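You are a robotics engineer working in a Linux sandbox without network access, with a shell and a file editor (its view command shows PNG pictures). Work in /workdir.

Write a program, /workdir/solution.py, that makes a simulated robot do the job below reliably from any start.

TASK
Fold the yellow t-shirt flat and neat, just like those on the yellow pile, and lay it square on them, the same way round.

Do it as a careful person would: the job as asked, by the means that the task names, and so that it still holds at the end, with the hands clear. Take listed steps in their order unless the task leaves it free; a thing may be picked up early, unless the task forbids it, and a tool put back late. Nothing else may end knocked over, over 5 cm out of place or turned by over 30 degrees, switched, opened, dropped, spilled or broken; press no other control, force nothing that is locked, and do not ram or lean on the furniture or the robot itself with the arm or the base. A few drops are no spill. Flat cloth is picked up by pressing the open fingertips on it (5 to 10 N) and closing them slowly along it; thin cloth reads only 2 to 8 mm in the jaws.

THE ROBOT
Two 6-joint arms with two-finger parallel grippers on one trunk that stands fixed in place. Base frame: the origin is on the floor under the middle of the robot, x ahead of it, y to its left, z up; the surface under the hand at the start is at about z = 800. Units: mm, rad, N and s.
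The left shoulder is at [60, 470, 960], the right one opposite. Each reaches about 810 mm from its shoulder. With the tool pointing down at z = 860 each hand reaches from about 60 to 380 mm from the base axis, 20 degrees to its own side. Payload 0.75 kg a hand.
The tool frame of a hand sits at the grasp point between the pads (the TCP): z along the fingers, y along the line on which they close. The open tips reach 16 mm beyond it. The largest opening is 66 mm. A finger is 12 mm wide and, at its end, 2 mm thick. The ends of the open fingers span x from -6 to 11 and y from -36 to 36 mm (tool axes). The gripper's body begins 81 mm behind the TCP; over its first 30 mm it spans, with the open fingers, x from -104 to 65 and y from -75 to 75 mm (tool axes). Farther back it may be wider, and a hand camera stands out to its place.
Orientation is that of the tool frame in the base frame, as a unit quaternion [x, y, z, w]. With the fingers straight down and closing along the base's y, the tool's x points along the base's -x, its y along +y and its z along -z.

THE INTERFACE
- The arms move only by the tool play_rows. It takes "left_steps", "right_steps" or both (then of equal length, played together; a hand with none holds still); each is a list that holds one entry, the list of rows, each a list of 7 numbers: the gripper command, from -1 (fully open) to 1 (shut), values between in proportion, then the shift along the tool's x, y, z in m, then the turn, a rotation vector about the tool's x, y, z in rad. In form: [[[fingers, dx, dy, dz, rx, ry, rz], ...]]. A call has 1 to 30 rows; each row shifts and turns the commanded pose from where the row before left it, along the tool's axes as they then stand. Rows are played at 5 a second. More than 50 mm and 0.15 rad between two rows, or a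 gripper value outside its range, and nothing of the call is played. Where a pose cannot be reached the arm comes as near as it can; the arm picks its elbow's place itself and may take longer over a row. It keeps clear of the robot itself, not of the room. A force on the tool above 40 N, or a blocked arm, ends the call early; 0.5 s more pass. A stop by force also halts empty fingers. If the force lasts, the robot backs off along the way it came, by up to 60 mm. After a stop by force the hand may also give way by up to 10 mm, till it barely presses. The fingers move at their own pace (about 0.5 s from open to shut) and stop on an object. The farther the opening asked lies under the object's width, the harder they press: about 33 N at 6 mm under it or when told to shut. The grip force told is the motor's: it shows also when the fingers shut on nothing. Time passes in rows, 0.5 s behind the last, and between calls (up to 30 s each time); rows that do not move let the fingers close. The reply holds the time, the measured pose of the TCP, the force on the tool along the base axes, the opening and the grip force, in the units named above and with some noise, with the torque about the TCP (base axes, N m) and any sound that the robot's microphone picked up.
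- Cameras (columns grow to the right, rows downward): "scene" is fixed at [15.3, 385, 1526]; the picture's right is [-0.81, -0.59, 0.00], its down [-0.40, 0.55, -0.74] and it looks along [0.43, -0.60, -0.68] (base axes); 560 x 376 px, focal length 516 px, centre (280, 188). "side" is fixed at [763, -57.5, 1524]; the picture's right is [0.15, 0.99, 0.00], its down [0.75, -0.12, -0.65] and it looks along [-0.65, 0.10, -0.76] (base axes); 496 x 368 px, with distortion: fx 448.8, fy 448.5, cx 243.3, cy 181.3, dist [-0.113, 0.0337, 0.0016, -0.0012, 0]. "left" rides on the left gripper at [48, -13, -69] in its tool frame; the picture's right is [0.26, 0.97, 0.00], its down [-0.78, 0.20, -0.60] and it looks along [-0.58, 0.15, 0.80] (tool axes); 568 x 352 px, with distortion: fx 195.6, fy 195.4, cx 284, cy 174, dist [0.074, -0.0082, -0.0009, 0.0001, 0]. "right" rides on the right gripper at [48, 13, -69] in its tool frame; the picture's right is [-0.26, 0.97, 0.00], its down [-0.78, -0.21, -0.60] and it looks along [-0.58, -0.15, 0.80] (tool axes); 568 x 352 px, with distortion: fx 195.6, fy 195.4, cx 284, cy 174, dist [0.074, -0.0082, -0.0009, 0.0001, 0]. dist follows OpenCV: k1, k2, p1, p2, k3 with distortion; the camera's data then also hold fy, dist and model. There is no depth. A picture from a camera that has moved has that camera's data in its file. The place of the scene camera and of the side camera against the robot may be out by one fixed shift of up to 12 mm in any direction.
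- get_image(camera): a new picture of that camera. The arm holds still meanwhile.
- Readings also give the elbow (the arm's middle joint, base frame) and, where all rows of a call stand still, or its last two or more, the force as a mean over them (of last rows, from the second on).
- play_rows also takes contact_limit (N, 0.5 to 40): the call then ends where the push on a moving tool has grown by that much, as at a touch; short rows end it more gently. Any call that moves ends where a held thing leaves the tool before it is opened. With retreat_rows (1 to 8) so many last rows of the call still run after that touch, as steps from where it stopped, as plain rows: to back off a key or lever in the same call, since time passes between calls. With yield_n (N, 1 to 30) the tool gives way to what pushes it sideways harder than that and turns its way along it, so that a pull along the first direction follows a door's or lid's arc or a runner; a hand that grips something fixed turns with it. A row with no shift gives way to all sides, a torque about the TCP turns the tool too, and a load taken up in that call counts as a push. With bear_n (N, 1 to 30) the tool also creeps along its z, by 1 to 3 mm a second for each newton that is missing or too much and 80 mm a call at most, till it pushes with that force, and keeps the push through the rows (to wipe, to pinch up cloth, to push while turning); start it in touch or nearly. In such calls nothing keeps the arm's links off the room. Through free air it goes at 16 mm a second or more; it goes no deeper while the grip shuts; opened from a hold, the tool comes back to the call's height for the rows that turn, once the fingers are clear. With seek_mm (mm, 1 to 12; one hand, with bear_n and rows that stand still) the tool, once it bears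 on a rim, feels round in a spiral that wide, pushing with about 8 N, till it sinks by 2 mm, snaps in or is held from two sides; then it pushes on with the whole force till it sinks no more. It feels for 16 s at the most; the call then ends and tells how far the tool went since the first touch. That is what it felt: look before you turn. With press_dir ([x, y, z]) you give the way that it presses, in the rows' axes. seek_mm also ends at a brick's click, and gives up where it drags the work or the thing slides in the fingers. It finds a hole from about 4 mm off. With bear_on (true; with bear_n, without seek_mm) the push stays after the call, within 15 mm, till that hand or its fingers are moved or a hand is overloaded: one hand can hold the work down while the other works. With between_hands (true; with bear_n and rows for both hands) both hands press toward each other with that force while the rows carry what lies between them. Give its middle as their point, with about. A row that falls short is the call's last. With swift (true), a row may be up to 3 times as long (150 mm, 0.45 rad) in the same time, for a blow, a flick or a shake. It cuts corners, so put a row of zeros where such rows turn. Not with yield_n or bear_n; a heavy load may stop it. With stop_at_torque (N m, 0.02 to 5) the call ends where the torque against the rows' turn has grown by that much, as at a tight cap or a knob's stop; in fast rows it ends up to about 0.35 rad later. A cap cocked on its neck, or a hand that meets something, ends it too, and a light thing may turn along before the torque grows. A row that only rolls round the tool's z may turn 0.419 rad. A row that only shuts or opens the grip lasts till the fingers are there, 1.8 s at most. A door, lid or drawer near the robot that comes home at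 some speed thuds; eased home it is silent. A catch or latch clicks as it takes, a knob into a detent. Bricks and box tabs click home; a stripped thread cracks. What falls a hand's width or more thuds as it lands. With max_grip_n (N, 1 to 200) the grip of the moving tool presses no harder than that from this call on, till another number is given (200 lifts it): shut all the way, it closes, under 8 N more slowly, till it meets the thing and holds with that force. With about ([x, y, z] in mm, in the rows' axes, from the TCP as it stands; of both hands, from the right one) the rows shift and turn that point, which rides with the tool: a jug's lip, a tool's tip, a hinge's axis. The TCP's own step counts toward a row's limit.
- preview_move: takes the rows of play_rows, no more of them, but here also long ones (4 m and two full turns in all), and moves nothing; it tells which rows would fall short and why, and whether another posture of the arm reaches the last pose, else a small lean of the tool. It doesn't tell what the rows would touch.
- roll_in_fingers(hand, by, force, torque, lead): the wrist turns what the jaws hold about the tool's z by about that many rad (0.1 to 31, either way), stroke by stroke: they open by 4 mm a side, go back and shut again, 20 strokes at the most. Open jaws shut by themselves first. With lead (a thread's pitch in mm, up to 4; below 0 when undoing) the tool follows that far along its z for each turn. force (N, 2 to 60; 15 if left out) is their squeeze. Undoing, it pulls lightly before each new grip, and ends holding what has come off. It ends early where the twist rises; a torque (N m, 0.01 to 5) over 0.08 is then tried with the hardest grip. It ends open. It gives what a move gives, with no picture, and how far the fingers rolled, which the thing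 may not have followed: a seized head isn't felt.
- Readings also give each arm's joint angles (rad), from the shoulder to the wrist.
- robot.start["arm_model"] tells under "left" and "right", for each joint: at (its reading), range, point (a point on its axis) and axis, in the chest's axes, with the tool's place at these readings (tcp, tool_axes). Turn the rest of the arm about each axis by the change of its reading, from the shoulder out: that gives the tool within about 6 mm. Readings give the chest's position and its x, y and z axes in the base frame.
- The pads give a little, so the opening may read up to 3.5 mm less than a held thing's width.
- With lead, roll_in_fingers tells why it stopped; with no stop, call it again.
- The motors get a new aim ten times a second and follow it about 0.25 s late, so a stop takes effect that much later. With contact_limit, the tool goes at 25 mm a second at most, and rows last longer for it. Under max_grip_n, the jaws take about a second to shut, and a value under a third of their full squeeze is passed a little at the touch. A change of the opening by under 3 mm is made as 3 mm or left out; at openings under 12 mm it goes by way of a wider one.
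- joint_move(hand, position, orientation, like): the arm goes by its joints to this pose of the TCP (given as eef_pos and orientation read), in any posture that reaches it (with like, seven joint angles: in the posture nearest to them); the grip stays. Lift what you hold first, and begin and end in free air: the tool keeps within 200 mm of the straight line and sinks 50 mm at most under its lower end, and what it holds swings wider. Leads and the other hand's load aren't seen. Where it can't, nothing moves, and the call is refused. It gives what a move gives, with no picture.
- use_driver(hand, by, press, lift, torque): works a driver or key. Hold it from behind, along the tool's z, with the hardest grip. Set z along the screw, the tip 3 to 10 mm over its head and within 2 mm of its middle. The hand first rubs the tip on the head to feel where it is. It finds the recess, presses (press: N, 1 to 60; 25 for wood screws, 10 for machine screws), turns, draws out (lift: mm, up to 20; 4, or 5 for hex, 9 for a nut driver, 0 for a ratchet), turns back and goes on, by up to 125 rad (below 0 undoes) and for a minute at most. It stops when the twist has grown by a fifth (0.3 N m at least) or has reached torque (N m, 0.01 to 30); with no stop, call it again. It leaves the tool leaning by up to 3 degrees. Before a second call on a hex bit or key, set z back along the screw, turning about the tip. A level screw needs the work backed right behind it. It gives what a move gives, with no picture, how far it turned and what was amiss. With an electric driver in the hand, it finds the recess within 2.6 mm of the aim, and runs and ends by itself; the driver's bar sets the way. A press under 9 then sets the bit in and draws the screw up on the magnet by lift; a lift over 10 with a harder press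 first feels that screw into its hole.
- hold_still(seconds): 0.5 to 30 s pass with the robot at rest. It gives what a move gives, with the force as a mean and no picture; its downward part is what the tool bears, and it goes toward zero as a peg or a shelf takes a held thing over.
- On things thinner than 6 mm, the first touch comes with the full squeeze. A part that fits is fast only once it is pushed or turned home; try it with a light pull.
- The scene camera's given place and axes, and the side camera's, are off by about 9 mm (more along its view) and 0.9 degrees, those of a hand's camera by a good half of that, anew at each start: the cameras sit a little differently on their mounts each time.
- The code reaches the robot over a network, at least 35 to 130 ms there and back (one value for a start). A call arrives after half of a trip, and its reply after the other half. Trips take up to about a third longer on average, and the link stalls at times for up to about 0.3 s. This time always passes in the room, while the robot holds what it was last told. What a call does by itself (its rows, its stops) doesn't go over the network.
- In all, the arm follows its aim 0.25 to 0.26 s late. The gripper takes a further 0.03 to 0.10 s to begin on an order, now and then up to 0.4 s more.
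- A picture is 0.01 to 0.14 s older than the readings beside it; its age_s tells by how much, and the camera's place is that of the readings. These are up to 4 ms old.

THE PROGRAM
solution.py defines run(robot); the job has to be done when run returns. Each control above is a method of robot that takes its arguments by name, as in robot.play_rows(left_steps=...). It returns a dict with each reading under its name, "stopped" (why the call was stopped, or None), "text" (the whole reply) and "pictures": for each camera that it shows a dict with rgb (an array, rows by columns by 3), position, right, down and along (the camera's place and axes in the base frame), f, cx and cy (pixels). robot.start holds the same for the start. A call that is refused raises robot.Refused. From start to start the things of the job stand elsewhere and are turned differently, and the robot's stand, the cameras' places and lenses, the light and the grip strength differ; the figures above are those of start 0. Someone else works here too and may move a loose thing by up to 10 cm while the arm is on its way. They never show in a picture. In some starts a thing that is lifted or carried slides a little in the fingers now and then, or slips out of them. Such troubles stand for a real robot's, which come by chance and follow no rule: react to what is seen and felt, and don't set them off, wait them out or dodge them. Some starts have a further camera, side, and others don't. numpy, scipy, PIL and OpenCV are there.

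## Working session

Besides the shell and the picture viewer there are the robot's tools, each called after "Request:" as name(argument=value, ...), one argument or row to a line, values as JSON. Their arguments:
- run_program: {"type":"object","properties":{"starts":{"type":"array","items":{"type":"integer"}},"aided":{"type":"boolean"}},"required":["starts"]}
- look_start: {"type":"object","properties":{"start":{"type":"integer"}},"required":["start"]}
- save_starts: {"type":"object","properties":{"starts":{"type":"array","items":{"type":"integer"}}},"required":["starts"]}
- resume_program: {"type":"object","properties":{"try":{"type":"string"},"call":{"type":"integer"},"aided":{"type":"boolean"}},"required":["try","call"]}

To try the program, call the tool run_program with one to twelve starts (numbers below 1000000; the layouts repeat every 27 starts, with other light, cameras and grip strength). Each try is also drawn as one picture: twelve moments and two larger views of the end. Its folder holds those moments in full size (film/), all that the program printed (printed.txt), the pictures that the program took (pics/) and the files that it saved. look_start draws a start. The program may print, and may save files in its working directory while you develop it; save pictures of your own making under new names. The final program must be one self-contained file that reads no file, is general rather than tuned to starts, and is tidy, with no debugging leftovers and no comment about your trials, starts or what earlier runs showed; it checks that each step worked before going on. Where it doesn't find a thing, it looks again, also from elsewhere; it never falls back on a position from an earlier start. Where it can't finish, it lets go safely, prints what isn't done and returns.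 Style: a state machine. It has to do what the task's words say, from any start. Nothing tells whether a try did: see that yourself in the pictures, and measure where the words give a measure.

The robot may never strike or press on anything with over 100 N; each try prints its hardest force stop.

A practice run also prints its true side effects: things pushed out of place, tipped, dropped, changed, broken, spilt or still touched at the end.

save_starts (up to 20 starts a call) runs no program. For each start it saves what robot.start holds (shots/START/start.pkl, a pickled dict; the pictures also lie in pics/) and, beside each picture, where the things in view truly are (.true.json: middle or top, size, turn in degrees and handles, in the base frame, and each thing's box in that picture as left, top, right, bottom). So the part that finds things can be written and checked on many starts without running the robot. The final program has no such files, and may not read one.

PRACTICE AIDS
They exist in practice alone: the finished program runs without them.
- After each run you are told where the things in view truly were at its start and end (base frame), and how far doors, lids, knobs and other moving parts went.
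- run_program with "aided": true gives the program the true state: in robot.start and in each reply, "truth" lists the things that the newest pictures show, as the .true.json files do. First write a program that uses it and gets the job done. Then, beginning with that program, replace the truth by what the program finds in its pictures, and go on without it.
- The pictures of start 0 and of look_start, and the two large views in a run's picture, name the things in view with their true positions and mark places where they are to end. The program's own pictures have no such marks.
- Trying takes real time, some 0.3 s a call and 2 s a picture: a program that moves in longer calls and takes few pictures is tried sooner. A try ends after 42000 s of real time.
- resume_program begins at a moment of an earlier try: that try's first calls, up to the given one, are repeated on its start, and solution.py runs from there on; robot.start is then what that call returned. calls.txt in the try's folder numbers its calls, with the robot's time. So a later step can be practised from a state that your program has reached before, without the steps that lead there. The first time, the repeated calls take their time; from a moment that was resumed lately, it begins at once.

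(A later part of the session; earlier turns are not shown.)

```bash
cd /workdir && sed -n 420,600p src/e_job.py
```

```text
        return 'clear_pile' if self.fetched else 'assess'

    # ------------------------------------------------------------ stacking

    def slide_board(self, goal, slack, leftmost=-60.0):
        """Pushes the board, looking after each push, until it lies at a goal (x, y, heading)."""
        for _ in range(8):
            push = plan_push(self.board, np.array(goal), slack, self.edge, leftmost)
            LOG('   board', self.board.centre, round(heading(self.board.along)), 'goal', np.array(goal), 'push', push and np.array(push[3:]), push and push.board())
            if push is None:
                return
            push_board(self.arms, push, self.edge)
            self.locate_board(push.board()[:2])
        raise Trouble('the board with the pile does not go to its place')

    def slide_home(self):
        self.slide_board((*self.home.centre, heading(self.home.along)), (28.0, 28.0, 17.0))
        self.fetched = False

    def fetch_pile(self):
        """Slides the board with the pile to where both hands reach it."""
        self.locate_board(self.board.centre)
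        if not self.fetched:
            self.home, self.fetched = self.board, True
        collar = self.shirt.outline[:, 1].min()
        y = collar - 40 - BOARD_WIDTH / 2
        x = np.clip(395 + 1.5 * (y + 205), self.edge + 50, max(self.edge + 50, 395))
        self.slide_board((x, y, 0.0), (20.0, 13.0, 10.0), collar - 25)
        self.pile = self.find_pile().box(self.board.along)
        return 'stack'

    def stack(self):
        """Lifts the folded shirt by the corners of its open end and lays it on the pile, face up."""
        arms, pack, pile = self.arms, self.box, self.pile
        far = left_of(pack.along)
        grasps = {hand: Grasp(self.corner(pack.along, -SIDE[hand] * far, PAR('inset', 36.0)) - pack.along * PAR('bite', 47.0), pack.along,
                              0, 62.0, (0, 20 * (hand == 'right')), (8.0, 21.0), -7.0, lean=18) for hand in HANDS}
        spots = pinch(arms, {'left': grasps['left']})
        arms.shift(['left'], rise=15.0).to({'left': arms.goal['left'].moved(rise=18.0).leaning(far * 40 + pack.along * 13)}).play()
        spots.update(pinch(arms, {'right': grasps['right']}))
        middle, line = (spots['left'] + spots['right']) / 2, spots['left'] - spots['right']
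        hang = pack.length / 2 + (middle - pack.centre) @ pack.along + PAR('extra', 14.0)
        fold = pile.point(-FOLDED_LENGTH / 2 - PAR('back', 8.0), (pack.centre - middle) @ far)
        twist = wrap(heading(left_of(pile.along)) - heading(line))
        yaws = {hand: arms.goal[hand].yaw for hand in HANDS}

        def hold(place, z, turned, lean=0.0):
            across = direction(heading(line) + twist * turned)
            return {hand: Pose(*(place + SIDE[hand] * across * (np.linalg.norm(line) / 2 + 2)), z, yaws[hand] + twist * turned,
                               *(left_of(across) * lean - SIDE[hand] * across * 12), SHUT) for hand in HANDS}

        arms.to({hand: pose.at(pose.place, TABLE + 45) for hand, pose in arms.goal.items()})
        arms.to(hold(middle - pack.along * 45, TABLE + 0.8 * hang, 0.1))
        arms.to(hold(middle - pack.along * 45, PILE_TOP + hang + 50, 0.3))
        arms.to(hold(fold, PILE_TOP + hang + 35, 1.0), STEADY - 60).wait(2).play()
        check_hold(arms, HANDS)
        LOOK(arms)
        for ahead, height, lean in LAY:
            arms.to(hold(fold + pile.along * ahead * hang, PILE_TOP + height * hang, 1.0, lean), SLOW + 20)
        arms.wait().play()
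        check_hold(arms, HANDS)
        release_flap(arms, pile.along).play()
        return 'inspect'

    def inspect(self):
        """Checks that the shirt shows its print and that nothing of it sticks out over the pile's edges."""
        stack = self.find_pile(PILE_TOP + 10)
        over = self.pile.beyond(stack.outline).max()
        spot, ink = stack.print_near(self.pile.point(-30.0), 70)
        LOG('   inspect', round(over), self.pile.local(spot), round(ink, 3), self.pile, stack.box(self.pile.along))
        self.stacked = over < 28 and ink > 0.025
        return 'put_back' if self.stacked else 'clear_pile'

    def put_back(self):
        """Slides the board to where it stood."""
        self.locate_board(self.board.centre)
        self.slide_home()
        if not self.stacked:
            return 'assess'
        print('The shirt lies folded on the pile.')
        return 'done'

    # ------------------------------------------------------------ when something went wrong

    def beside_pile(self):
        """Whether the shirt lies on the bench, clear of the board."""
        patches = self.shirt_patches(self.arms.views(mirrored(self.edge - 10, 135, 1165, 0, 3)))
        return bool(patches) and patches[0].area > 25000 and self.board.beyond(patches[0].outline).min() > 5

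    def clear_pile(self):
        """Takes the shirt off the pile and the board, so that it can be folded anew."""
        stack = self.find_pile(PILE_TOP)
        if self.beside_pile():
            return 'put_back'
        beyond = self.board.beyond(stack.outline)
        end = stack.outline[np.argmax(beyond)]
        way = unit(end - stack.around(end, 70).mean(0))
        grasp = Grasp(end - way * 32, way)
        if beyond.max() < 80 or end[0] < self.edge or not pinch_options('right', grasp):
            grasp = Grasp(stack.centre, LEFT, span=OPEN, meet=OPEN / 2, floor=PILE_TOP + 8)
        self.arms.to({'left': placed('left', self.edge + 20, 440, 1100)}, FAST)
        pinch(self.arms, {'right': grasp})
        self.arms.shift(['right'], rise=120.0).play()
        self.set_down(self.free_hands())
        return 'put_back'

    def free_hands(self):
        """Opens the hands and takes them aside, but for one that holds the shirt up; returns that one."""
        arms = self.arms
        raised = [hand for hand in HANDS if arms.goal[hand].grip == SHUT and arms.opening(hand) >= HELD
                  and arms.actual(hand).z > TABLE + 70]
        carrier = raised[-1] if raised else None
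        empty = [hand for hand in HANDS if hand != carrier]
        arms.to({hand: arms.goal[hand].moved(rise=6.0, grip=max(arms.goal[hand].grip, 45.0)) for hand in empty}).wait(2)
        arms.to({hand: arms.goal[hand].moved(rise=max(1010 - arms.goal[hand].z, 0.0)) for hand in empty})
        arms.to({hand: placed(hand, 330, SIDE[hand] * 420, 1130) for hand in empty}, FAST)
        if carrier:
            arms.to({carrier: arms.goal[carrier].moved(rise=max(1250 - arms.goal[carrier].z, 0.0))}, FAST)
        arms.play()
        return carrier

    def set_down(self, carrier):
        """Lays the shirt that a hand holds up in the work area and lets it go."""
        if carrier:
            x, y = 0.7 * self.edge + 245, 90.0 if self.fetched else 0.0
            yaw = comfortable(carrier, (x, y), self.arms.goal[carrier].yaw)
            self.arms.to({carrier: placed(carrier, x, y, 1320, yaw, 70, SHUT)}).wait(2)
            self.arms.to({carrier: placed(carrier, x, y - 20, TABLE + 110, yaw, 30, SHUT)})
            let_go(self.arms, {carrier: -outward(carrier, (x, y))}).play()

    def recover(self):
        """Frees the hands and goes on from what is to be seen."""
        carrier = self.free_hands()
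        self.tucked = False
        if carrier and not self.fetched and self.failed not in ('trail', 'take_tail'):
            self.holder, self.holds_end, self.hang = carrier, True, 1.0
            return 'trail'
        self.set_down(carrier)
        if self.shirt is None:
            return 'calibrate'
        if not self.fetched:
            return 'assess'
        self.locate_board(self.board.centre)
        if self.stacked:
            return 'put_back'
        return 'check_pack' if self.beside_pile() else 'clear_pile'

    def give_up(self):
        """Lets go, puts the board back if it can, and tells what is left undone."""
        try:
            self.set_down(self.free_hands())
            if self.fetched:
                self.locate_board(self.board.centre)
                self.slide_home()
        except Trouble as trouble:
            print(f'give_up: {trouble}')
        if not self.stacked:
            print('Not done: the shirt does not lie folded on the pile.')
        if self.fetched:
            print('Not done: the board with the pile is not back in its place.')
        return 'done'


def run(robot):
    Job(robot).run()
```

```bash
cd /workdir && cat src/d_arms.py
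```

```text
# ---------------------------------------------------------------- moving

OPEN, SHUT = 66.0, 0.0
FINGERTIP = 16.0
FAST, STEADY, SLOW = 480.0, 240.0, 130.0
HAND_BALLS = np.array([(0, 50, -96, 33), (0, -50, -96, 33), (-85, 0, -110, 32), (48, 0, -69, 25),
                       (0, 0, -150, 40), (0, 0, -200, 45), (0, 0, -30, 30)], float)
CLEARANCE = 36.0


class Trouble(Exception):
    """A step did not work."""


class Pose(NamedTuple):
    """Where the fingertips truly are, how the tool is turned and leans, and the opening."""
    x: float
    y: float
    z: float
    yaw: float = 0.0
    lean_x: float = 0.0
    lean_y: float = 0.0
    grip: float = OPEN

    @classmethod
    def of(cls, tcp, axes, grip):
        lean = unit(axes[:2, 2]) * np.degrees(np.arccos(np.clip(-axes[2, 2], -1, 1)))
        upright = turn([-lean[1], lean[0], 0.0]) @ axes
        return cls(*(tcp + FINGERTIP * axes[:, 2]), heading(-upright[:, 0]), *lean, grip)

    @property
    def place(self):
        return np.array([self.x, self.y])

    @property
    def lean(self):
        return np.array([self.lean_x, self.lean_y])

    @property
    def frame(self):
        axes = tool_axes(self.yaw, np.linalg.norm(self.lean), heading(self.lean))
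        return np.array(self[:3]) - FINGERTIP * axes[:, 2], axes

    def at(self, place, z, **changes):
        return self._replace(x=place[0], y=place[1], z=z, **changes)

    def moved(self, shift=(0.0, 0.0), rise=0.0, **changes):
        return self.at(self.place + shift, self.z + rise, **changes)

    def leaning(self, lean):
        return self._replace(lean_x=lean[0], lean_y=lean[1])


def outward(hand, place):
    return unit(np.asarray(place)[:2] - SHOULDER[hand][:2])


def reaches(hand, pose):
    return joint_margin(hand, *pose.frame) > 0.08


def comfortable(hand, place, yaw):
    """The nearest yaw that the wrist allows at a place."""
    waist = heading(outward(hand, place))
    return waist + np.clip(wrap(yaw - waist), -140, 140)


def within_reach(hand, pose):
    """The pose, leaning away from the shoulder as far as it has to; at the arm's full length it may fall a little short."""
    way = outward(hand, pose.place)
    for short in np.arange(0.0, 25.0, 4.0):
        for extra in np.arange(0.0, 112.0, 2.0):
            trial = pose.moved(-way * short).leaning(pose.lean + way * extra)
            if reaches(hand, trial):
                return trial
    raise Trouble(f'the {hand} hand cannot reach {np.round(pose[:3])}')


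def bulk(hand, pose):
    """Balls (x, y, z, radius) that fill a hand and its forearm."""
    place, axes = pose.frame
    elbow, wrist = joint_lines(hand, place, axes)[1][2:4]
    middles = np.vstack([place + HAND_BALLS[:, :3] @ axes.T, np.linspace(wrist, elbow, 6)[1:5]])
    return np.column_stack([middles, np.append(HAND_BALLS[:, 3], [32.0] * 4)])


def gap_between(first, second):
    first, second = first[..., :, None, :], second[..., None, :, :]
    return (np.linalg.norm((first - second)[..., :3], axis=-1) - (first + second)[..., 3]).min((-1, -2))


def feasible(poses, moving):
    """The poses, with the moving hands leaning so that they reach them and keep clear of each other."""
    poses = {hand: within_reach(hand, poses[hand]) if hand in moving else poses[hand] for hand in HANDS}
    balls = {hand: bulk(hand, poses[hand]) for hand in HANDS}
    gap = gap_between(*balls.values())
    while gap < CLEARANCE:
        best = (gap + 0.5,)
        for hand in moving:
            inward = heading(poses[OTHER[hand]].place - poses[hand].place)
            for angle in (-50, 0, 50):
                pose = poses[hand].leaning(poses[hand].lean + 4 * direction(inward + angle))
                trial = bulk(hand, pose)
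                if reaches(hand, pose) and (trial[:4, 2] - trial[:4, 3]).min() > TABLE + 5:
                    best = max(best, (gap_between(trial, balls[OTHER[hand]]), hand, pose, trial), key=lambda option: option[0])
        if len(best) == 1:
            break
        gap, hand, poses[hand], balls[hand] = best
    return poses


def between(start, end, share):
    moving = [hand for hand in HANDS if start[hand] != end[hand]]
    return feasible({**start, **{hand: Pose(*(np.array(start[hand]) * (1 - share) + np.array(end[hand]) * share))
                                 for hand in moving}}, moving)


def placed(hand, x, y, z, yaw=0.0, lean=0.0, grip=OPEN):
    return Pose(x, y, z, yaw, *(outward(hand, (x, y)) * lean), grip)


def mirrored(x, y, z, yaw=0.0, lean=0.0, grip=OPEN):
    """Poses for both hands; y and yaw are the left one's."""
    return {hand: placed(hand, x, SIDE[hand] * y, z, SIDE[hand] * yaw, lean, grip) for hand in HANDS}


class Arms:
    """Queues straight moves between poses and plays them as rows."""

    def __init__(self, robot):
        self.robot, self.reading = robot, dict(robot.start)
        self.calibration = Calibration()
        self.queue = []
        self.sense = {hand: np.zeros(6) for hand in HANDS}
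        self.start_from_reading({hand: self.opening(hand) for hand in HANDS})

    def measured(self, hand):
        return (np.array(self.reading[hand + '_eef_pos'], float),
                Rotation.from_quat(self.reading[hand + '_orientation']).as_matrix())

    def actual(self, hand):
        return Pose.of(*self.calibration.true_pose(hand, *self.measured(hand)), self.opening(hand))

    def opening(self, hand):
        return float(self.reading[hand + '_opening'])

    def force(self, hand):
        return np.array(self.reading[hand + '_wrist_force'], float)

    def start_from_reading(self, grips):
        self.aim = {hand: self.measured(hand) for hand in HANDS}
        self.joints = dict.fromkeys(HANDS)
        self.goal = {}
        for hand in HANDS:
            pose = self.actual(hand)
            waist = heading(outward(hand, pose.place))
            self.goal[hand] = pose._replace(yaw=waist + wrap(pose.yaw - waist), grip=grips[hand])
        self.reached = self.goal

    def forget_queue(self):
        self.queue, self.goal = [], self.reached

    def to(self, poses, speed=STEADY, rows=1):
        start = self.goal
        end = feasible({**start, **poses}, poses)
        for hand in poses:
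            change = np.subtract(end[hand], start[hand])
            length = max(np.linalg.norm(change[:3]), 5.8 * np.linalg.norm(change[3:6]))
            rows = max(rows, int(np.ceil(5 * length / speed - 1e-6)))
        self.queue += [between(start, end, share) for share in np.arange(1, rows + 1) / rows]
        self.goal = end
        return self

    def shift(self, hands, shift=(0.0, 0.0), rise=0.0, speed=STEADY, rows=1, **changes):
        return self.to({hand: self.goal[hand].moved(shift, rise, **changes) for hand in hands}, speed, rows)

    def wait(self, rows=1):
        return self.to({}, rows=rows)

    def play(self, pressing=False):
        """Plays the queue; after a stop without a push on the hands it goes on at half the speed."""
        queue, self.queue = self.queue, []
        stops = 0
        while queue:
            rows, queue = queue[:28], queue[28:]
            stop = self.play_rows(rows, pressing)
            if not stop:
                continue
            stops += 1
            self.aim = {hand: self.measured(hand) for hand in HANDS}
            if stops > 2 or max(np.linalg.norm(self.force(hand)) for hand in HANDS) > 26 or 'force' in stop:
                self.start_from_reading({hand: SHUT if self.opening(hand) < 20 else self.opening(hand) for hand in HANDS})
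                raise Trouble(stop)
            here = {hand: np.array(self.actual(hand)) for hand in HANDS}
            gaps = [sum(np.linalg.norm((row[hand] - here[hand])[[0, 1, 2, 6]]) for hand in HANDS) for row in rows]
            rest = rows[int(np.argmin(gaps)):]
            for hand in HANDS:
                if self.reading[hand + '_joint angles'][3] < CRANK + 0.03:
                    self.bend_elbow(hand, rest[0][hand])
            queue = [rest[0]] + [row for pair in zip(rest, rest[1:]) for row in (between(*pair, 0.5), pair[1])] + queue

    def bend_elbow(self, hand, pose):
        """Brings an arm whose elbow has gone past straight back to its usual posture."""
        place, axes = self.calibration.motor_pose(hand, *within_reach(hand, pose.moved(rise=15.0)).frame)
        joints = joint_angles(hand, place, axes) * (-SIDE[hand], 1, 1, -SIDE[hand], 1, -SIDE[hand])
        try:
            self.reading.update(self.robot.joint_move(hand=hand, position=place.tolist(), like=np.insert(joints, 2, 0.0).tolist(),
                                                      orientation=Rotation.from_matrix(axes).as_quat().tolist()))
        except self.robot.Refused as refusal:
            print(f'the {hand} elbow stays straight: {refusal}')
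        self.aim[hand] = self.measured(hand)

    def command(self, hand, pose, pressing):
        """What to tell the motors: each joint leads by its friction, and the shoulder by its sag too."""
        frame = self.calibration.motor_pose(hand, *pose.frame)
        joints = joint_angles(hand, *frame)
        if pressing:
            self.sense[hand][1:3] = np.minimum(self.sense[hand][1:3] + 1, 1)
        elif joints is not None and self.joints[hand] is not None:
            self.sense[hand] = np.clip(self.sense[hand] + np.degrees(joints - self.joints[hand]) / 0.3, -1, 1)
        self.joints[hand] = joints
        lines = joint_lines(hand, *frame)
        load = np.linalg.norm((lines[1][3] - lines[1][0])[:2]) / (UPPER_ARM + FOREARM)
        lead = self.sense[hand] * (0.1, 1.35 * load, 0.35, 0.0, 0.2, 0.0) - (0.0, 2.0 * load - 0.7, 0.0, 0.0, 0.3, 0.0)
        place, rotation = displaced(lines, lead, frame[0])
        return place, rotation @ frame[1]

    def play_rows(self, queue, pressing):
        steps, aim = {hand: [] for hand in HANDS}, dict(self.aim)
        for row in queue:
            for hand in HANDS:
                place, axes = aim[hand]
                new_place, new_axes = self.command(hand, row[hand], pressing)
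                shift = axes.T @ (new_place - place) / 1000
                rotation = Rotation.from_matrix(axes.T @ new_axes).as_rotvec()
                shift *= min(1.0, 0.148 / (np.linalg.norm(shift) + 1e-9))
                rotation *= min(1.0, 0.44 / (np.linalg.norm(rotation) + 1e-9))
                steps[hand].append([float(np.clip(1 - 2 * row[hand].grip / OPEN, -1, 1)), *shift.tolist(), *rotation.tolist()])
                aim[hand] = place + axes @ shift * 1000, axes @ Rotation.from_rotvec(rotation).as_matrix()
        rows = np.array(steps['left'] + steps['right'])
        swift = np.linalg.norm(rows[:, 1:4], axis=1).max() > 0.0497 or np.linalg.norm(rows[:, 4:], axis=1).max() > 0.149
        try:
            reply = self.robot.play_rows(left_steps=[steps['left']], right_steps=[steps['right']], swift=bool(swift))
        except self.robot.Refused as refusal:
            raise Trouble(f'a move was refused: {refusal}')
        self.reading.update(reply)
        self.aim, self.reached = aim, queue[-1]
        if reply['stopped']:
            return reply['stopped']
        if max(np.linalg.norm(self.measured(hand)[0] - aim[hand][0]) for hand in HANDS) > 55:
            return 'a move fell short'
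        for hand in HANDS:
            self.trim(hand)
        return None

    def trim(self, hand):
        """Takes up an offset of the command that shows while the hand is free in the air."""
        (place, axes), wanted = self.measured(hand), self.calibration.motor_pose(hand, *self.reached[hand].frame)
        shift, rotation = place - wanted[0], axes @ wanted[1].T
        free = self.reached[hand].z > TABLE + 100 and np.linalg.norm(self.force(hand)) < 13
        if free and (np.linalg.norm(shift) > 22 or Rotation.from_matrix(rotation).magnitude() > 0.15):
            self.aim[hand] = self.aim[hand][0] + shift, rotation @ self.aim[hand][1]

    def view(self, hand):
        reply = self.robot.get_image(camera=hand)
        self.reading.update(reply)
        return self.calibration.correct(View(hand, reply['pictures'][hand], *self.measured(hand)))

    def views(self, poses):
        self.to(poses, FAST).wait(2).play()
        return [self.view(hand) for hand in poses]


# ---------------------------------------------------------------- handling cloth

PRESS = 8.0
CAUGHT, HELD = 1.5, 0.6


class Grasp(NamedTuple):
    """Where one fingertip comes down on the cloth, and in which direction and how far off the other one does.

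    A thick rim curls up as the inner fingertip presses; with a tilt (open, shut), the outer one gets under it.
    """
    spot: np.ndarray
    way: np.ndarray
    yaw_near: float = 0.0
    span: float = 50.0
    askew: tuple = (-40, 40)
    tilt: tuple = (0.0, 0.0)
    meet: float = 15.0
    floor: float = TABLE
    lean: int = 0


def straddling(pose, way):
    """The pose shifted so that the inner fingertip is at its place and the outer one at its height."""
    edge, jaw, _ = pose.frame[1].T
    corner = edge * (2.5 - 8.5 * np.clip(edge[2] / 0.15, -1, 1))
    half = jaw * np.sign(jaw[:2] @ way) * pose.grip / 2
    return pose.moved(half[:2] - corner[:2], -corner[2] - half[2])


def pinch_options(hand, grasp):
    """Open and shut poses on the bench, each with a cost that grows as it leans or is askew to the rim."""
    options = []
    for askew in range(grasp.askew[0], grasp.askew[1] + 1, 10):
        way = direction(heading(grasp.way) + askew)
        across = left_of(way) * (1.0 if left_of(way) @ outward(hand, grasp.spot) > 0 else -1.0)
        yaw = grasp.yaw_near + wrap(heading(way) - 90 - grasp.yaw_near, 180)
        twist = yaw - heading(outward(hand, grasp.spot))
        yaw -= 180 * np.sign(twist) * (abs(twist) > 150)
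        for lean in range(grasp.lean, 43, 6):
            wide = straddling(Pose(*grasp.spot, grasp.floor, yaw, *(across * lean - way * grasp.tilt[0]), grasp.span), way)
            shut = straddling(Pose(*(grasp.spot + way * grasp.meet), grasp.floor, yaw,
                                   *(across * lean - way * grasp.tilt[1]), SHUT), way)
            if all(reaches(hand, pose) for pose in (wide.moved(rise=-PRESS), wide.moved(rise=25.0), shut)):
                options.append((lean + 1.2 * abs(askew), wide, shut))
    return options


def pinch_poses(arms, grasps):
    """The cheapest open and shut poses in which the hands keep clear of each other."""
    options = [pinch_options(hand, grasps[hand]) if hand in grasps else [(0, arms.goal[hand], None)] for hand in HANDS]
    if not all(options):
        raise Trouble('the cloth is out of reach')
    left, right = (np.array([bulk(hand, wide) for _, wide, _ in own]) for hand, own in zip(HANDS, options))
    cost = np.add.outer(*([option[0] for option in own] for own in options))
    cost = cost + 10 * np.maximum(CLEARANCE + 4 - gap_between(left[:, None], right[None]), 0)
    best = np.unravel_index(np.argmin(cost), cost.shape)
    return {hand: own[index][1:] for hand, own, index in zip(HANDS, options, best) if hand in grasps}


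def pinch(arms, grasps, hover=45.0):
    """Presses the open fingertips down across the rims and closes them slowly, sweeping inward.

    A hand that stays empty tries again a little deeper. Returns the spots that the hands hold.
    """
    spots = {}
    for attempt in range(3):
        plans = pinch_poses(arms, grasps)
        if attempt:
            arms.shift(grasps, rise=40.0, grip=30.0)
        else:
            arms.to({hand: wide.moved(rise=hover + 40) for hand, (wide, _) in plans.items()}, FAST)
        arms.to({hand: wide.moved(rise=hover) for hand, (wide, _) in plans.items()}).play()
        depths = dict.fromkeys(plans, PRESS)

        def pressed(which):
            return {hand: plan[which].moved(-outward(hand, plan[which].place) * 0.4 * depths[hand], -depths[hand])
                    for hand, plan in plans.items()}

        arms.to(pressed(0), SLOW).play(pressing=True)
        for hand in plans:
            push, stretch = arms.force(hand)[2], np.linalg.norm(arms.goal[hand].place - SHOULDER[hand][:2])
            if not 5.5 < push < 14:
                depths[hand] += np.clip((np.clip(push, 8, 11) - push) / np.interp(stretch, (500, 630), (1.6, 0.7)), -4, 10)
        arms.to(pressed(0)).to(pressed(1), rows=5 + 3 * any(grasp.tilt[1] for grasp in grasps.values())).wait().play(pressing=True)
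        spots.update({hand: grasp.spot for hand, grasp in grasps.items()})
        grasps = {hand: grasp._replace(spot=grasp.spot - grasp.way * 7, span=min(grasp.span + 10, OPEN))
                  for hand, grasp in grasps.items() if arms.opening(hand) < CAUGHT}
        if not grasps:
            return spots
    raise Trouble('the fingers catch no cloth')


def check_hold(arms, hands):
    for hand in hands:
        if arms.opening(hand) < HELD:
            raise Trouble(f'the {hand} hand holds no cloth')


def let_go(arms, away, opening=45.0):
    """Opens the hands and draws them up and off the cloth, each in its direction."""
    arms.shift(away, rise=1.0, grip=opening).wait()
    arms.to({hand: arms.goal[hand].moved(way * 25, 35) for hand, way in away.items()}, SLOW + 60)
    arms.shift(away, rise=60.0, speed=FAST, grip=OPEN)
    return arms


def release_flap(arms, way, opening=30.0):
    """Opens a little and draws the hands up and along the flap, so that its end falls flat."""
    arms.shift(HANDS, way * 0.4 * opening, grip=opening).wait()
    arms.shift(HANDS, way * 18, 28.0, SLOW)
    arms.shift(HANDS, rise=60.0, speed=FAST)
    return arms


def folded_over(pose, way):
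    """The yaw that a hand needs once the rim that it holds is folded over along a direction."""
    return pose.yaw - 2 * wrap(pose.yaw + 90 - heading(way), 180)


# ---------------------------------------------------------------- sliding the board

RUN_UP = 30.0
BOARD_SPREAD = (BOARD_LENGTH ** 2 + BOARD_WIDTH ** 2) / 14


class Push(NamedTuple):
    """A push on one of the board's edges; the board travels along an arc, at a slant to that edge, and turns by a twist.

    The fields may be arrays that hold many pushes.
    """
    x: float
    y: float
    angle: float
    edge: float
    twist: float
    slant: float
    travel: float

    def way(self, share=1.0):
        return direction(self.angle + self.edge + self.slant + share * self.twist / 2)

    def board(self, share=1.0):
        return np.array([*((self.x, self.y) + self.way(share) * share * self.travel), self.angle + share * self.twist])

    def facing(self, share):
        return direction(self.angle + self.edge + share * self.twist)

    def fingers(self, share, gap):
        """Where the middle between the fingertips is, a gap behind the edge."""
        depth = np.where(self.edge % 180, BOARD_WIDTH, BOARD_LENGTH) / 2
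        aside = depth * np.tan(np.radians(self.slant)) + BOARD_SPREAD * np.radians(self.twist) / self.travel
        return self.board(share)[:2] - self.facing(share) * (depth + gap) - left_of(self.facing(share)) * aside

    def on_bench(self):
        """The x of the nearer and of the farther fingertip as they come down."""
        half = np.abs(self.facing(0.0)[1]) * OPEN / 2
        return self.fingers(0.0, RUN_UP)[0] - half, self.fingers(0.0, RUN_UP)[0] + half


def extents(states):
    """How far boards (x, y, heading) reach ahead, to the left and to the right."""
    x, y, angle = np.atleast_2d(states).T
    cos, sin = np.abs(direction(angle))
    half = (BOARD_LENGTH * sin + BOARD_WIDTH * cos) / 2
    return np.column_stack([x + (BOARD_LENGTH * cos + BOARD_WIDTH * sin) / 2, y + half, half - y])


def plan_push(board, goal, slack, edge, leftmost):
    """The first of up to three pushes that bring the board within a slack of a goal (x, y, heading), or None if it is there."""
    def off(states):
        miss = (states - goal) / slack
        return np.maximum(np.hypot(miss[:, 0], miss[:, 1]), np.abs(miss[:, 2]))

    states, costs, firsts = np.array([[*board.centre, heading(board.along)]]), np.zeros(1), None
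    if off(states)[0] < 1:
        return None
    room = np.maximum(extents(states), extents(goal))[0] + (40.0, 5.0, 30.0)
    room[1] = max(room[1], leftmost)
    plans = []
    for _ in range(3):
        row, *choices = (choice.ravel() for choice in np.meshgrid(
            np.arange(len(states)), (0, 90, 180, 270), np.arange(-28.0, 29.0, 4.0), (-6.0, 0.0, 6.0), (1, 45, 90, 140, 200, 270, 350)))
        push = Push(*states[row].T, *choices)
        direct = np.maximum(((goal[:2] - states[row, :2]) * push.way().T).sum(1), 10.0)
        push = push._replace(travel=np.where(push.travel > 1, push.travel, direct))
        ends, stretch = push.board().T, np.linalg.norm(push.fingers(0.0, RUN_UP).T - SHOULDER['right'][:2], axis=1)
        cost = costs[row] + 0.5 + push.travel / 250 + np.abs(push.twist) / 80 + np.abs(push.slant) / 60 + np.maximum(stretch - 640, 0) / 100
        keep = np.flatnonzero((push.on_bench()[1] > edge + 20) & (ends[:, 0] > edge + 35) & (np.abs(ends[:, 2]) < 38)
                              & (stretch > 315) & (stretch < 735) & (push.travel > 3.2 * np.abs(push.twist)) & (extents(ends) < room).all(1))
        if not len(keep):
            break
        total = (cost + np.maximum(off(ends), 0.3) + 2 * np.maximum(off(ends) - 0.7, 0))[keep]
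        keep = keep[np.argsort(total)[:600]]
        states, costs, firsts = ends[keep], cost[keep], np.column_stack(push)[keep] if firsts is None else firsts[row[keep]]
        plans.append((total.min(), Push(*firsts[0])))
    if not plans:
        raise Trouble('the board cannot be pushed')
    return min(plans)[1]


def push_board(arms, push, edge):
    """Pushes with the right hand's open fingertips, which glide on the bench; one that starts off the bench is held higher.

    The farther the arm reaches, the softer it is and the deeper it has to aim.
    """
    tilt = 3.0 * (push.on_bench()[0] < edge + 20) * np.sign(push.facing(0.0)[1])
    yaw = wrap(push.angle + push.edge, 180)

    def at(share, gap, rise=0.0):
        place, facing = push.fingers(share, gap), push.facing(share)
        z = TABLE + rise + np.interp(np.linalg.norm(place - SHOULDER['right'][:2]), (300.0, 520.0), (2.5, -4.0))
        poses = [Pose(*place, z, yaw + share * push.twist, *(facing * lean + left_of(facing) * tilt)) for lean in range(4, -50, -3)]
        return {'right': next((pose for pose in poses if reaches('right', pose)), poses[0])}

    arms.to(at(0, RUN_UP, 130), FAST).to(at(0, RUN_UP, 30)).to(at(0, RUN_UP), SLOW).play()
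    ease = np.clip((arms.force('right')[2] - 14) / 3, 0.0, 4.0)
    arms.to(at(0, RUN_UP, ease)).to(at(0, 0, ease), SLOW / 2)
    for share in np.linspace(0, 1, int(push.travel / 75) + 2)[1:]:
        arms.to(at(share, -2, ease * (1 - share)), SLOW)
    arms.to(at(1, RUN_UP, 12), SLOW).to(at(1, RUN_UP, 130), FAST).play()
```

```bash
cd /workdir && cat src/a_geom.py src/b_view.py; cat dev/hooks.py dev/r7.py dev/r8.py dev/d3.py tools/build.sh tools/q.py
```

```text
"""Fold the yellow t-shirt and lay it on the yellow pile.

Lengths are in mm, angles in degrees unless a name says otherwise; all places are in the base frame.
"""
from typing import NamedTuple

import cv2
import numpy as np
from scipy.spatial import cKDTree
from scipy.spatial.transform import Rotation

TABLE = 800.0
HANDS = ('left', 'right')
OTHER = {'left': 'right', 'right': 'left'}
SIDE = {'left': 1.0, 'right': -1.0}
SHOULDER = {'left': np.array([60.0, 470.0, 960.0]), 'right': np.array([60.0, -470.0, 960.0])}
UPPER_ARM, FOREARM, HAND, CRANK = 305.9, 300.0, 200.0, 0.196
JOINT_LOW = np.array([-3.0, -1.81, 0.42, -2.87, -1.8, -2.87])
JOINT_HIGH = np.array([3.0, 1.2, 3.05, 2.87, 2.17, 2.87])
UP = np.array([0.0, 0.0, 1.0])
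AHEAD, LEFT = np.array([1.0, 0.0]), np.array([0.0, 1.0])


# ---------------------------------------------------------------- geometry

def unit(v):
    return np.asarray(v, float) / max(np.linalg.norm(v), 1e-9)


def heading(v):
    return float(np.degrees(np.arctan2(v[1], v[0])))


def direction(angle):
    return np.array([np.cos(np.radians(angle)), np.sin(np.radians(angle))])


def left_of(v):
    return np.array([-v[1], v[0]])


def wrap(angle, period=360.0):
    return (angle + period / 2) % period - period / 2


def turn(vector):
    return Rotation.from_rotvec(np.radians(vector)).as_matrix()


def tool_axes(yaw, lean=0.0, toward=0.0):
    """Fingers down and closing along y, turned by yaw, then leaning their tips toward a heading."""
    x, y = direction(toward)
    return turn([y * lean, -x * lean, 0.0]) @ turn(UP * yaw) @ np.diag([-1.0, 1.0, -1.0])


def joint_angles(hand, place, axes):
    """Waist, shoulder, elbow, roll, pitch and turn (rad) for a tool pose; None if it is too far."""
    wrist = place - HAND * axes[:, 2] - SHOULDER[hand]
    waist, out = np.arctan2(wrist[1], wrist[0]), np.hypot(wrist[0], wrist[1])
    cosine = (wrist @ wrist - UPPER_ARM ** 2 - FOREARM ** 2) / (2 * UPPER_ARM * FOREARM)
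    if abs(cosine) > 1:
        return None
    elbow = np.arccos(cosine)
    shoulder = np.arctan2(out, wrist[2]) - np.arctan2(FOREARM * np.sin(elbow), UPPER_ARM + FOREARM * cosine)
    m = Rotation.from_euler('ZY', [waist, shoulder + elbow]).as_matrix().T @ axes
    roll, pitch, spin = np.arctan2(m[1, 2], m[0, 2]), np.arccos(np.clip(m[2, 2], -1, 1)), np.arctan2(m[2, 1], -m[2, 0])
    if abs(roll) > np.pi / 2 + 0.6:
        roll, pitch, spin = roll - np.sign(roll) * np.pi, -pitch, spin - np.sign(spin) * np.pi
    return np.array([waist, shoulder - CRANK, elbow + CRANK, roll, pitch, spin])


def joint_margin(hand, place, axes):
    q = joint_angles(hand, place, axes)
    return -1.0 if q is None else float(np.minimum(q - JOINT_LOW, JOINT_HIGH - q).min())


def joint_lines(hand, place, axes):
    """The direction of each joint's axis and a point on it."""
    q = joint_angles(hand, place, axes)
    if q is None:
        return np.zeros((6, 3)), np.zeros((6, 3))
    out = np.array([np.cos(q[0]), np.sin(q[0]), 0.0])
    across, base = np.cross(UP, out), SHOULDER[hand]
    elbow = base + UPPER_ARM * (out * np.sin(q[1] + CRANK) + UP * np.cos(q[1] + CRANK))
    fore = out * np.sin(q[1] + q[2]) + UP * np.cos(q[1] + q[2])
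    wrist = elbow + FOREARM * fore
    pitch = Rotation.from_rotvec(fore * q[3]).apply(across)
    return np.array([UP, across, across, fore, pitch, axes[:, 2]]), np.array([base, base, elbow, wrist, wrist, wrist])


def displaced(lines, offsets, place):
    """Where joint offsets (degrees) carry a point of the hand, and how they turn the hand."""
    rotation = np.eye(3)
    for step, point in zip(turn(lines[0] * offsets[:, None])[::-1], lines[1][::-1]):
        place, rotation = point + step @ (place - point), step @ rotation
    return place, rotation


class Grid:
    """A raster on a level plane: rows run from far to near, columns from left to right."""

    def __init__(self, near, far, right, left, step):
        self.origin, self.step = np.array([far, left], float), step
        self.shape = (int((far - near) / step), int((left - right) / step))
        self.places = self.place(np.stack(np.indices(self.shape)[::-1], -1))

    def place(self, pixel):
        return self.origin - np.asarray(pixel, float)[..., ::-1] * self.step

    def pixel(self, place):
        return ((self.origin - np.asarray(place, float)[..., :2]) / self.step)[..., ::-1]

    def read(self, image, place):
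        u, v = np.moveaxis(np.rint(self.pixel(place)).astype(int), -1, 0)
        return image[np.clip(v, 0, self.shape[0] - 1), np.clip(u, 0, self.shape[1] - 1)]

    def fill(self, polygon):
        image = np.zeros(self.shape, np.uint8)
        return cv2.fillPoly(image, [np.rint(self.pixel(polygon) * 8).astype(np.int32)], 1, shift=3) > 0


def disc(radius):
    return cv2.getStructuringElement(cv2.MORPH_ELLIPSE, (2 * int(radius) + 1,) * 2)


def morph(mask, operation, radius):
    return cv2.morphologyEx(mask.astype(np.uint8), operation, disc(radius)) > 0


# ---------------------------------------------------------------- cameras

class View:
    """A picture from a hand's camera, with the pose that the motors told for it."""

    def __init__(self, hand, picture, place, axes):
        self.hand, self.picture, self.tool = hand, picture, axes
        self.lines = joint_lines(hand, place, axes)
        self.told = np.array(picture['position'], float), np.column_stack([picture[k] for k in ('right', 'down', 'along')])
        self.position, self.axes = self.told
        self.rgb = np.asarray(picture['rgb'], np.float32)

    def pose(self, errors):
        """The camera's pose under six joint offsets and the turn and shift of its mount."""
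        position, rotation = displaced(self.lines, errors[:6], self.told[0] + self.tool @ errors[9:])
        return position, rotation @ turn(self.tool @ errors[6:9]) @ self.told[1]

    def project(self, points):
        x, y, z = np.moveaxis((points - self.position) @ self.axes, -1, 0)
        x, y = x / np.maximum(z, 1e-3), y / np.maximum(z, 1e-3)
        seen = (z > 1) & (x * x + y * y < 3.2)
        r2 = np.minimum(x * x + y * y, 4.0)
        k1, k2, p1, p2, k3 = self.picture.get('dist', np.zeros(5))
        k = 1 + r2 * (k1 + r2 * (k2 + r2 * k3))
        x, y = x * k + 2 * p1 * x * y + p2 * (r2 + 2 * x * x), y * k + p1 * (r2 + 2 * y * y) + 2 * p2 * x * y
        u = self.picture['cx'] + self.picture['f'] * x
        v = self.picture['cy'] + self.picture.get('fy', self.picture['f']) * y
        return u, v, seen & (u >= 1) & (u <= self.rgb.shape[1] - 2) & (v >= 1) & (v <= self.rgb.shape[0] - 2)

    def flatten(self, image, grid, height=TABLE):
        """The image as it falls on a level plane, and where it does."""
        u, v, seen = self.project(np.dstack([grid.places, np.full(grid.shape, height)]))
        u, v = (np.where(seen, w, -9).astype(np.float32) for w in (u, v))
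        return cv2.remap(image.astype(np.float32), u, v, cv2.INTER_LINEAR), seen

    def rays(self, places, height=TABLE):
        return (np.column_stack([places, np.full(len(places), height)]) - self.position) @ self.axes


def landing(position, axes, rays, height=TABLE):
    rays = rays @ axes.T
    return position[:2] + rays[:, :2] * (height - position[2]) / rays[:, 2:]


class Calibration:
    """The offsets of each arm's joints and camera, found by making pictures of the bench agree."""

    SPREAD = np.array([1.0, 0.5, 0.5, 2.2, 1.8, 2.5, 0.35, 0.35, 0.35, 3.0, 3.0, 3.0])
    GRID = Grid(250, 830, -800, 480, 2.5)
    PATCH = 13

    def __init__(self):
        self.errors = {hand: np.zeros(12) for hand in HANDS}

    def correct(self, view):
        view.position, view.axes = view.pose(self.errors[view.hand])
        return view

    def true_pose(self, hand, place, axes):
        place, rotation = displaced(joint_lines(hand, place, axes), self.errors[hand][:6], place)
        return place, rotation @ axes

    def motor_pose(self, hand, place, axes):
        place, rotation = displaced(joint_lines(hand, place, axes), -self.errors[hand][:6], place)
        return place, rotation @ axes

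    def texture(self, view):
        """The bench's grain and marks seen from above, without cloth and fingers."""
        smooth = cv2.GaussianBlur(view.rgb, (0, 0), 1.5) + 2
        foreign = (smooth[..., 2] < 0.53 * smooth[..., 1]) | (smooth.max(-1) < 70)
        foreign = morph(morph(foreign, cv2.MORPH_OPEN, 3), cv2.MORPH_DILATE, 6)
        tone = np.log(view.rgb[..., 1] + 5) + np.log(view.rgb[..., 2] + 5)
        flat, seen = view.flatten(np.dstack([tone, foreign]), self.GRID)
        steep = np.linalg.norm(self.GRID.places - view.position[:2], axis=-1) < 1.7 * (view.position[2] - TABLE)
        good = (seen & steep & (flat[..., 1] < 0.01)).astype(np.float32)
        fine, coarse = (cv2.GaussianBlur(flat[..., 0] * good, (0, 0), s) / (cv2.GaussianBlur(good, (0, 0), s) + 1e-6)
                        for s in (1.0, 5.0))
        image = (np.tanh((fine - coarse) / 0.15) * good).astype(np.float32)
        inner = cv2.erode(good, np.ones((self.PATCH + 6,) * 2), borderValue=0).astype(np.uint8)
        marks = cv2.goodFeaturesToTrack(image, 50, 0.01, 11, mask=inner, blockSize=9)
        return image, inner, np.zeros((0, 2), int) if marks is None else marks[:, 0].astype(int)

    def match(self, first, second, reach):
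        """Rows of (pixel in the first, pixel in the second, sharpness along both axes)."""
        half, rows = self.PATCH, []
        source, target = np.pad(first[0], half), np.pad(second[0], half + reach)
        for u, v in first[2]:
            if not second[1][v, u]:
                continue
            score = cv2.matchTemplate(target[v:v + 2 * (half + reach) + 1, u:u + 2 * (half + reach) + 1],
                                      source[v:v + 2 * half + 1, u:u + 2 * half + 1], cv2.TM_CCOEFF_NORMED)
            _, best, _, (i, j) = cv2.minMaxLoc(score)
            if best < 0.6 or min(i, j) == 0 or max(i, j) == 2 * reach:
                continue
            before, after = np.array([score[j, i - 1], score[j - 1, i]]), np.array([score[j, i + 1], score[j + 1, i]])
            bend = 2 * best - before - after + 1e-5
            found = np.array([u + i - reach, v + j - reach]) + (after - before) / (2 * bend)
            rows.append([u, v, *found, *np.sqrt(np.minimum(bend, 0.08) / (1.1 - best))])
        return np.array(rows).reshape(-1, 6)

    def solve(self, views):
        """Fits the offsets; returns how many marks agree afterwards."""
        agreed = 0
        for reach, scales in ((24, (15, 6, 3)), (10, (4, 2)), (4, (1.5,))):
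            textures = [self.texture(self.correct(view)) for view in views]
            links = []
            for a, b in np.ndindex(len(views), len(views)):
                rows = self.match(textures[a], textures[b], reach) if a != b else []
                if len(rows):
                    links.append((a, b, views[a].rays(self.GRID.place(rows[:, :2])),
                                  views[b].rays(self.GRID.place(rows[:, 2:4])), rows[:, :3:-1]))
            if not links:
                return 0
            for scale in scales:
                agreed = self.adjust(views, links, scale)
        for view in views:
            self.correct(view)
        return agreed

    def adjust(self, views, links, scale):
        spread = np.tile(self.SPREAD, 2)

        def gaps(x):
            poses = [view.pose(x.reshape(2, 12)[HANDS.index(view.hand)]) for view in views]
            return np.vstack([(landing(*poses[a], p) - landing(*poses[b], q)) * w for a, b, p, q, w in links])

        x = np.concatenate([self.errors[hand] for hand in HANDS])
        gap = gaps(x)
        slope = np.stack([(gaps(x + 0.01 * step) - gap) / 0.01 for step in np.eye(24)], -1)
        change = np.zeros(24)
        for _ in range(12):
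            miss = np.linalg.norm(gap + slope @ change, axis=1)
            weight = 1 / (1 + (miss / scale) ** 2) / (3 * scale)
            change = np.linalg.lstsq(np.vstack([(slope * weight[:, None, None]).reshape(-1, 24), np.diag(1 / spread)]),
                                     np.concatenate([-(gap * weight[:, None]).ravel(), -x / spread]), rcond=None)[0]
        self.errors = dict(zip(HANDS, (x + change).reshape(2, 12)))
        return int((miss < 1.5).sum())


# ================================================================ DEV ONLY
import pickle, time, os, traceback
np.set_printoptions(precision=1, suppress=True, linewidth=220)
DEV = dict(state='', n=0, t0=time.time(), calls=0)
def LOG(*a):
    with open('log.txt', 'a') as f: print(*a, file=f)
_play, _view = Arms.play_rows, Arms.view
def play_rows(self, queue, pressing):
    t = self.reading['time_s']; DEV['calls'] += 1; err = None
    stop = None
    try: stop = _play(self, queue, pressing)
    except Trouble as e: err = e
    o = f"  #{DEV['calls']} rows={len(queue)} t={self.reading['time_s']} dt={self.reading['time_s']-t:.1f} wall={time.time()-DEV['t0']:.0f}"
    for h in HANDS:
        if queue[0][h] != queue[-1][h] or queue[-1][h].grip < 1:
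            a = self.actual(h); g = queue[-1][h]
            o += f"\n      {h[0]} {np.array(g[:6]).round().astype(int).tolist()} err={np.subtract(a[:3], g[:3])} F={self.force(h)} open={a.grip}"
    extra = [l for l in self.reading['text'].split('\n') if not l.startswith(('time_s', 'left', 'right', 'chest', 'stops so far'))]
    LOG(o, extra or '', err or '', stop or '')
    if err: raise err
    if DEV.get('peek') and any(queue[-1][h].grip < 1 and queue[0][h] != queue[-1][h] for h in HANDS) and max(queue[-1][h].z for h in HANDS if queue[-1][h].grip < 1) > 800:
        peek(self, 'side' if 'side' in self.robot.start['pictures'] or DEV.get('side') else 'scene')
        for c in DEV.get('also', {}).get(DEV['state'], []): peek(self, c)
    return stop
def view(self, hand):
    v = _view(self, hand); DEV['n'] += 1; DEV['calls'] += 1
    pickle.dump({'pic': v.picture, 'cam': hand, 'rep': {k: x for k, x in self.reading.items() if k != 'pictures'}}, open(f"v{DEV['n']:03d}_{DEV['state']}_{hand}.pkl", 'wb'))
    for t in self.reading.get('truth', []):
        if 'board' in t['name']: DEV['board'] = t
        if 'folded' in t['name']: DEV['top' if t['centre'][2] > 830 else 'low'] = t
    return v
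Arms.play_rows, Arms.view = play_rows, view
def peek(arms, cam):
    r = arms.robot.get_image(camera=cam); p = r['pictures'][cam]; DEV['calls'] += 1
    arms.reading.update({k: v for k, v in r.items() if k != 'truth'})
    for t in r.get('truth', []):
        if t['name'] == 'yellow t-shirt': LOG('      peek truth', np.array(t['own_corners'], int).tolist(), 'neck', t['neck'], 'top', t['top_z'])
    cv2.imwrite(f"k{DEV['calls']:03d}_{DEV['state']}_{cam}.png", p['rgb'][..., ::-1])
def save(job, state):
    d = {k: ('NT', type(v).__name__, tuple(v)) if hasattr(v, '_fields') else v for k, v in vars(job).items() if k != 'arms' and isinstance(v, (int, float, str, tuple, list, dict, np.ndarray))}
    if job.shirt is not None: d['shirt'] = ('PATCH', job.shirt.outline)
    d['has_side'] = 'side' in job.arms.robot.start['pictures'] or DEV.get('side', False)
    pickle.dump(dict(job=d, errors=job.arms.calibration.errors, aim=job.arms.aim, goal={h: tuple(p) for h, p in job.arms.goal.items()}, sense=job.arms.sense, state=state, calls=DEV['calls'], n=DEV['n'],
                     key=[job.arms.reading[k] for k in ('time_s', 'left_eef_pos', 'right_eef_pos')]), open(f"s{DEV['calls']:03d}_{state}.pk", 'wb'))
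    pickle.dump(job.arms.calibration.errors, open('cal.pk', 'wb'))
def restore(job):
    import glob
    r = job.arms.reading; best = None
    if r['time_s'] < 1: return None
    for f in sorted(glob.glob('/workdir/runs/*/s[0-9]*.pk')):
        D = pickle.load(open(f, 'rb')); k = D['key']
        e = abs(k[0]-r['time_s'])*.3+np.abs(np.subtract(k[1], r['left_eef_pos'])).sum()+np.abs(np.subtract(k[2], r['right_eef_pos'])).sum()
        if best is None or e < best[0]: best = e, f, D
    e, f, D = best; LOG('restored', f, e); print('restored', f, round(e, 1))
    for k, v in D['job'].items():
        if isinstance(v, tuple) and isinstance(v[0], str) and v[0] == 'NT': v = globals()[v[1]](*v[2])
        elif isinstance(v, tuple) and isinstance(v[0], str) and v[0] == 'PATCH':
            S = Sight([], Grid(150, 950, -850, 460, 2.0)); S.seen[:] = True; v = Patch(S, v[1])
        setattr(job, k, v)
    DEV['side'] = D['job'].get('has_side')
    job.arms.calibration.errors = D['errors']; job.arms.aim = D['aim']; job.arms.goal = {h: Pose(*p) for h, p in D['goal'].items()}
    job.arms.sense = D.get('sense', job.arms.sense)
    DEV['calls'], DEV['n'] = D['calls'], D['n']
    return D['state']
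def note(job, state):
    DEV['state'] = state; save(job, state); LOG('==', state, 'call', DEV['calls'], 't', job.arms.reading['time_s'])
    for t in job.arms.reading.get('truth', []):
        if t['name'] == 'yellow t-shirt': LOG('   truth', np.array(t['own_corners'], int).tolist(), 'neck', t['neck'], 'top', t['top_z'], 'corners', np.array(t['corners'], int).tolist())
    if 'board' in DEV: LOG('   board truth', DEV['board']['centre'], DEV['board']['yaw'] + 90, 'top', DEV.get('top', {}).get('centre'), DEV.get('top', {}).get('yaw'), 'seen', job.board and (job.board.centre, round(heading(job.board.along))))
def VARIANT(*options):
    try: return options[int(os.getcwd().split('start')[1].split('_')[0]) % len(options)]
    except Exception: return options[0]
def PAR(name, default):
    if 'par' not in DEV:
        import glob, json, shutil
        DEV['par'] = {}
        for f in sorted(glob.glob('/workdir/dev/queue/*.json')):
            if 'runs' not in os.getcwd(): break
            try: os.rename(f, 'par.json')
            except OSError: continue
            DEV['par'] = json.load(open('par.json')); print('PAR', DEV['par']); LOG('PAR', DEV['par']); break
    return DEV['par'].get(name, default)
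def LOOK(arms):
    for h in HANDS: arms.view(h)
_step = Job.step
def step(self, state):
    note(self, state)
    new = _step(self, state)
    if new in ('recover', 'give_up'): LOG('TROUBLE in', state)
    print(round(self.arms.reading['time_s']), state, end=' | ')
    return new
Job.step = step
def run(robot):
    job = Job(robot)
    state = restore(job) or 'calibrate'
    DEV['peek'] = True
    while state != 'done':
        if job.arms.reading['time_s'] > 230 and state in ('assess', 'pick_up', 'recover', 'lay_flat') or state == 'clear_pile' or (job.troubles > 3):
            print('dev stop'); break
        state = job.step(state)
    note(job, state)
def run(robot):
    job = Job(robot)
    state = restore(job) or 'calibrate'
    DEV['peek'] = True
    stop = ['done', 'put_back', 'clear_pile', 'recover', 'assess', PAR('stop', '')]
    while state not in stop:
        state = job.step(state)
    note(job, state)
half=np.array([(0,0),(288,0),(287,36),(374,86),(432,0),(461,-78),(469,-100),(485,-118),(474,-137),(468,-174)],float)
def shirt(o,ang,cut=None):
    full=np.vstack([half,(half*[1,-1]-[0,348])[::-1]])
    if cut: full[:,1]=np.maximum(full[:,1],-cut)
    a=g['direction'](ang); return patch(np.array(o)+full@np.array([a,-g['left_of'](a)]))
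def step(J,name):
    g['DEV']['state']=name; t=J.arms.reading['time_s']; g['LOG']('==',name); n='?'
    try: n=getattr(J,name)()
    except g['Trouble'] as e: print('   TROUBLE',name,e); J.arms.forget_queue()
    return f"{name} {J.arms.reading['time_s']-t:.0f} >{n}"
for E,th in ((270,15),(320,-15),(370,0)):
    J=job(E); o=[]; print(E); J.shoulders=lambda near:(near[1],near[0]+100)
    J.board=g['Box'](np.array([500.,-570]),g['direction'](th),310.,270.)
    J.shirt=patch([(E+100,50),(E+300,50),(E+300,-150),(E+230,-150),(E+230,-250),(E+160,-250),(E+160,-150),(E+100,-150)]); o.append(step(J,'pick_up')); o.append(step(J,'trail'))
    J.shirt=patch([(E+100,-100),(E+150,90),(E+200,-100)]); o.append(step(J,'take_tail')); o.append(step(J,'spread'))
    X=E+355-.3*(E-270)
    for hx in (X-340,X-250):
        J.shirt=patch([(hx+10,194),(hx-10,-154),(X-70,-174),(X-50,-260),(X+20,-290),(X+25,290),(X-50,260),(X-70,174)]); o.append(step(J,'assess'))
    o.append(step(J,'cross')); o.append(step(J,'spread'))
    F=min(E+376,712)
    J.shirt=shirt((F-282,188),-90,282); o.append(step(J,'assess')); J.face_up=True; o.append(step(J,'lay_flat'))
    o.append(step(J,'assess')); o.append(step(J,'fold_near'))
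    f=max(E+235,540); y=g['farthest_left'](f-186)-76; J.shirt=patch([(f,y),(f,y-475),(f-222,y-475),(f-198,y)]); o.append(step(J,'check_strip')); o.append(step(J,'fold_half'))
    Y=-470+np.sqrt(765**2-(f-198+22-60)**2)-3
    J.shirt=patch([(f,Y),(f,Y-235),(f-50,Y-255),(f-170,Y-255),(f-222,Y-235),(f-212,Y)]); o.append(step(J,'check_pack'))
    def fb(top=0):
        J.arms.to({'left':g['placed']('left',E+20,440,1100)},480); J.circle('right',J.board.centre,1150.)
        b=J.board; return patch([b.point(u*122,v*107) for u,v in ((1,1),(1,-1),(-1,-1),(-1,1))])
    J.find_pile=fb; J.locate_board=lambda near:J.circle('right',near,1150.,1)
    if '_pb' not in g: g['_pb']=g['push_board']
    def pb(arms,push,edge):
        g['_pb'](arms,push,edge); e=push.board(); J.board=g['Box'](e[:2],g['direction'](e[2]),310.,270.); print('   board',np.round(e))
    g['push_board']=pb
    for n in ('fetch_pile','stack','inspect'): o.append(step(J,n))
    J.beside_pile=lambda: False
    for n in ('clear_pile','put_back'): o.append(step(J,n))
    print(o,J.arms.reading['time_s'])
#!/bin/bash
cd /workdir; cat src/[a-y]_*.py dev/hooks.py dev/$1.py > solution.py; python3 -m py_compile solution.py && echo built
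import sys,json,time,glob,os
for f in glob.glob('/workdir/dev/queue/*'): os.remove(f)
for i,a in enumerate(sys.argv[1:]): json.dump(eval('dict(%s)'%a),open('/workdir/dev/queue/%02d.json'%i,'w'))
```

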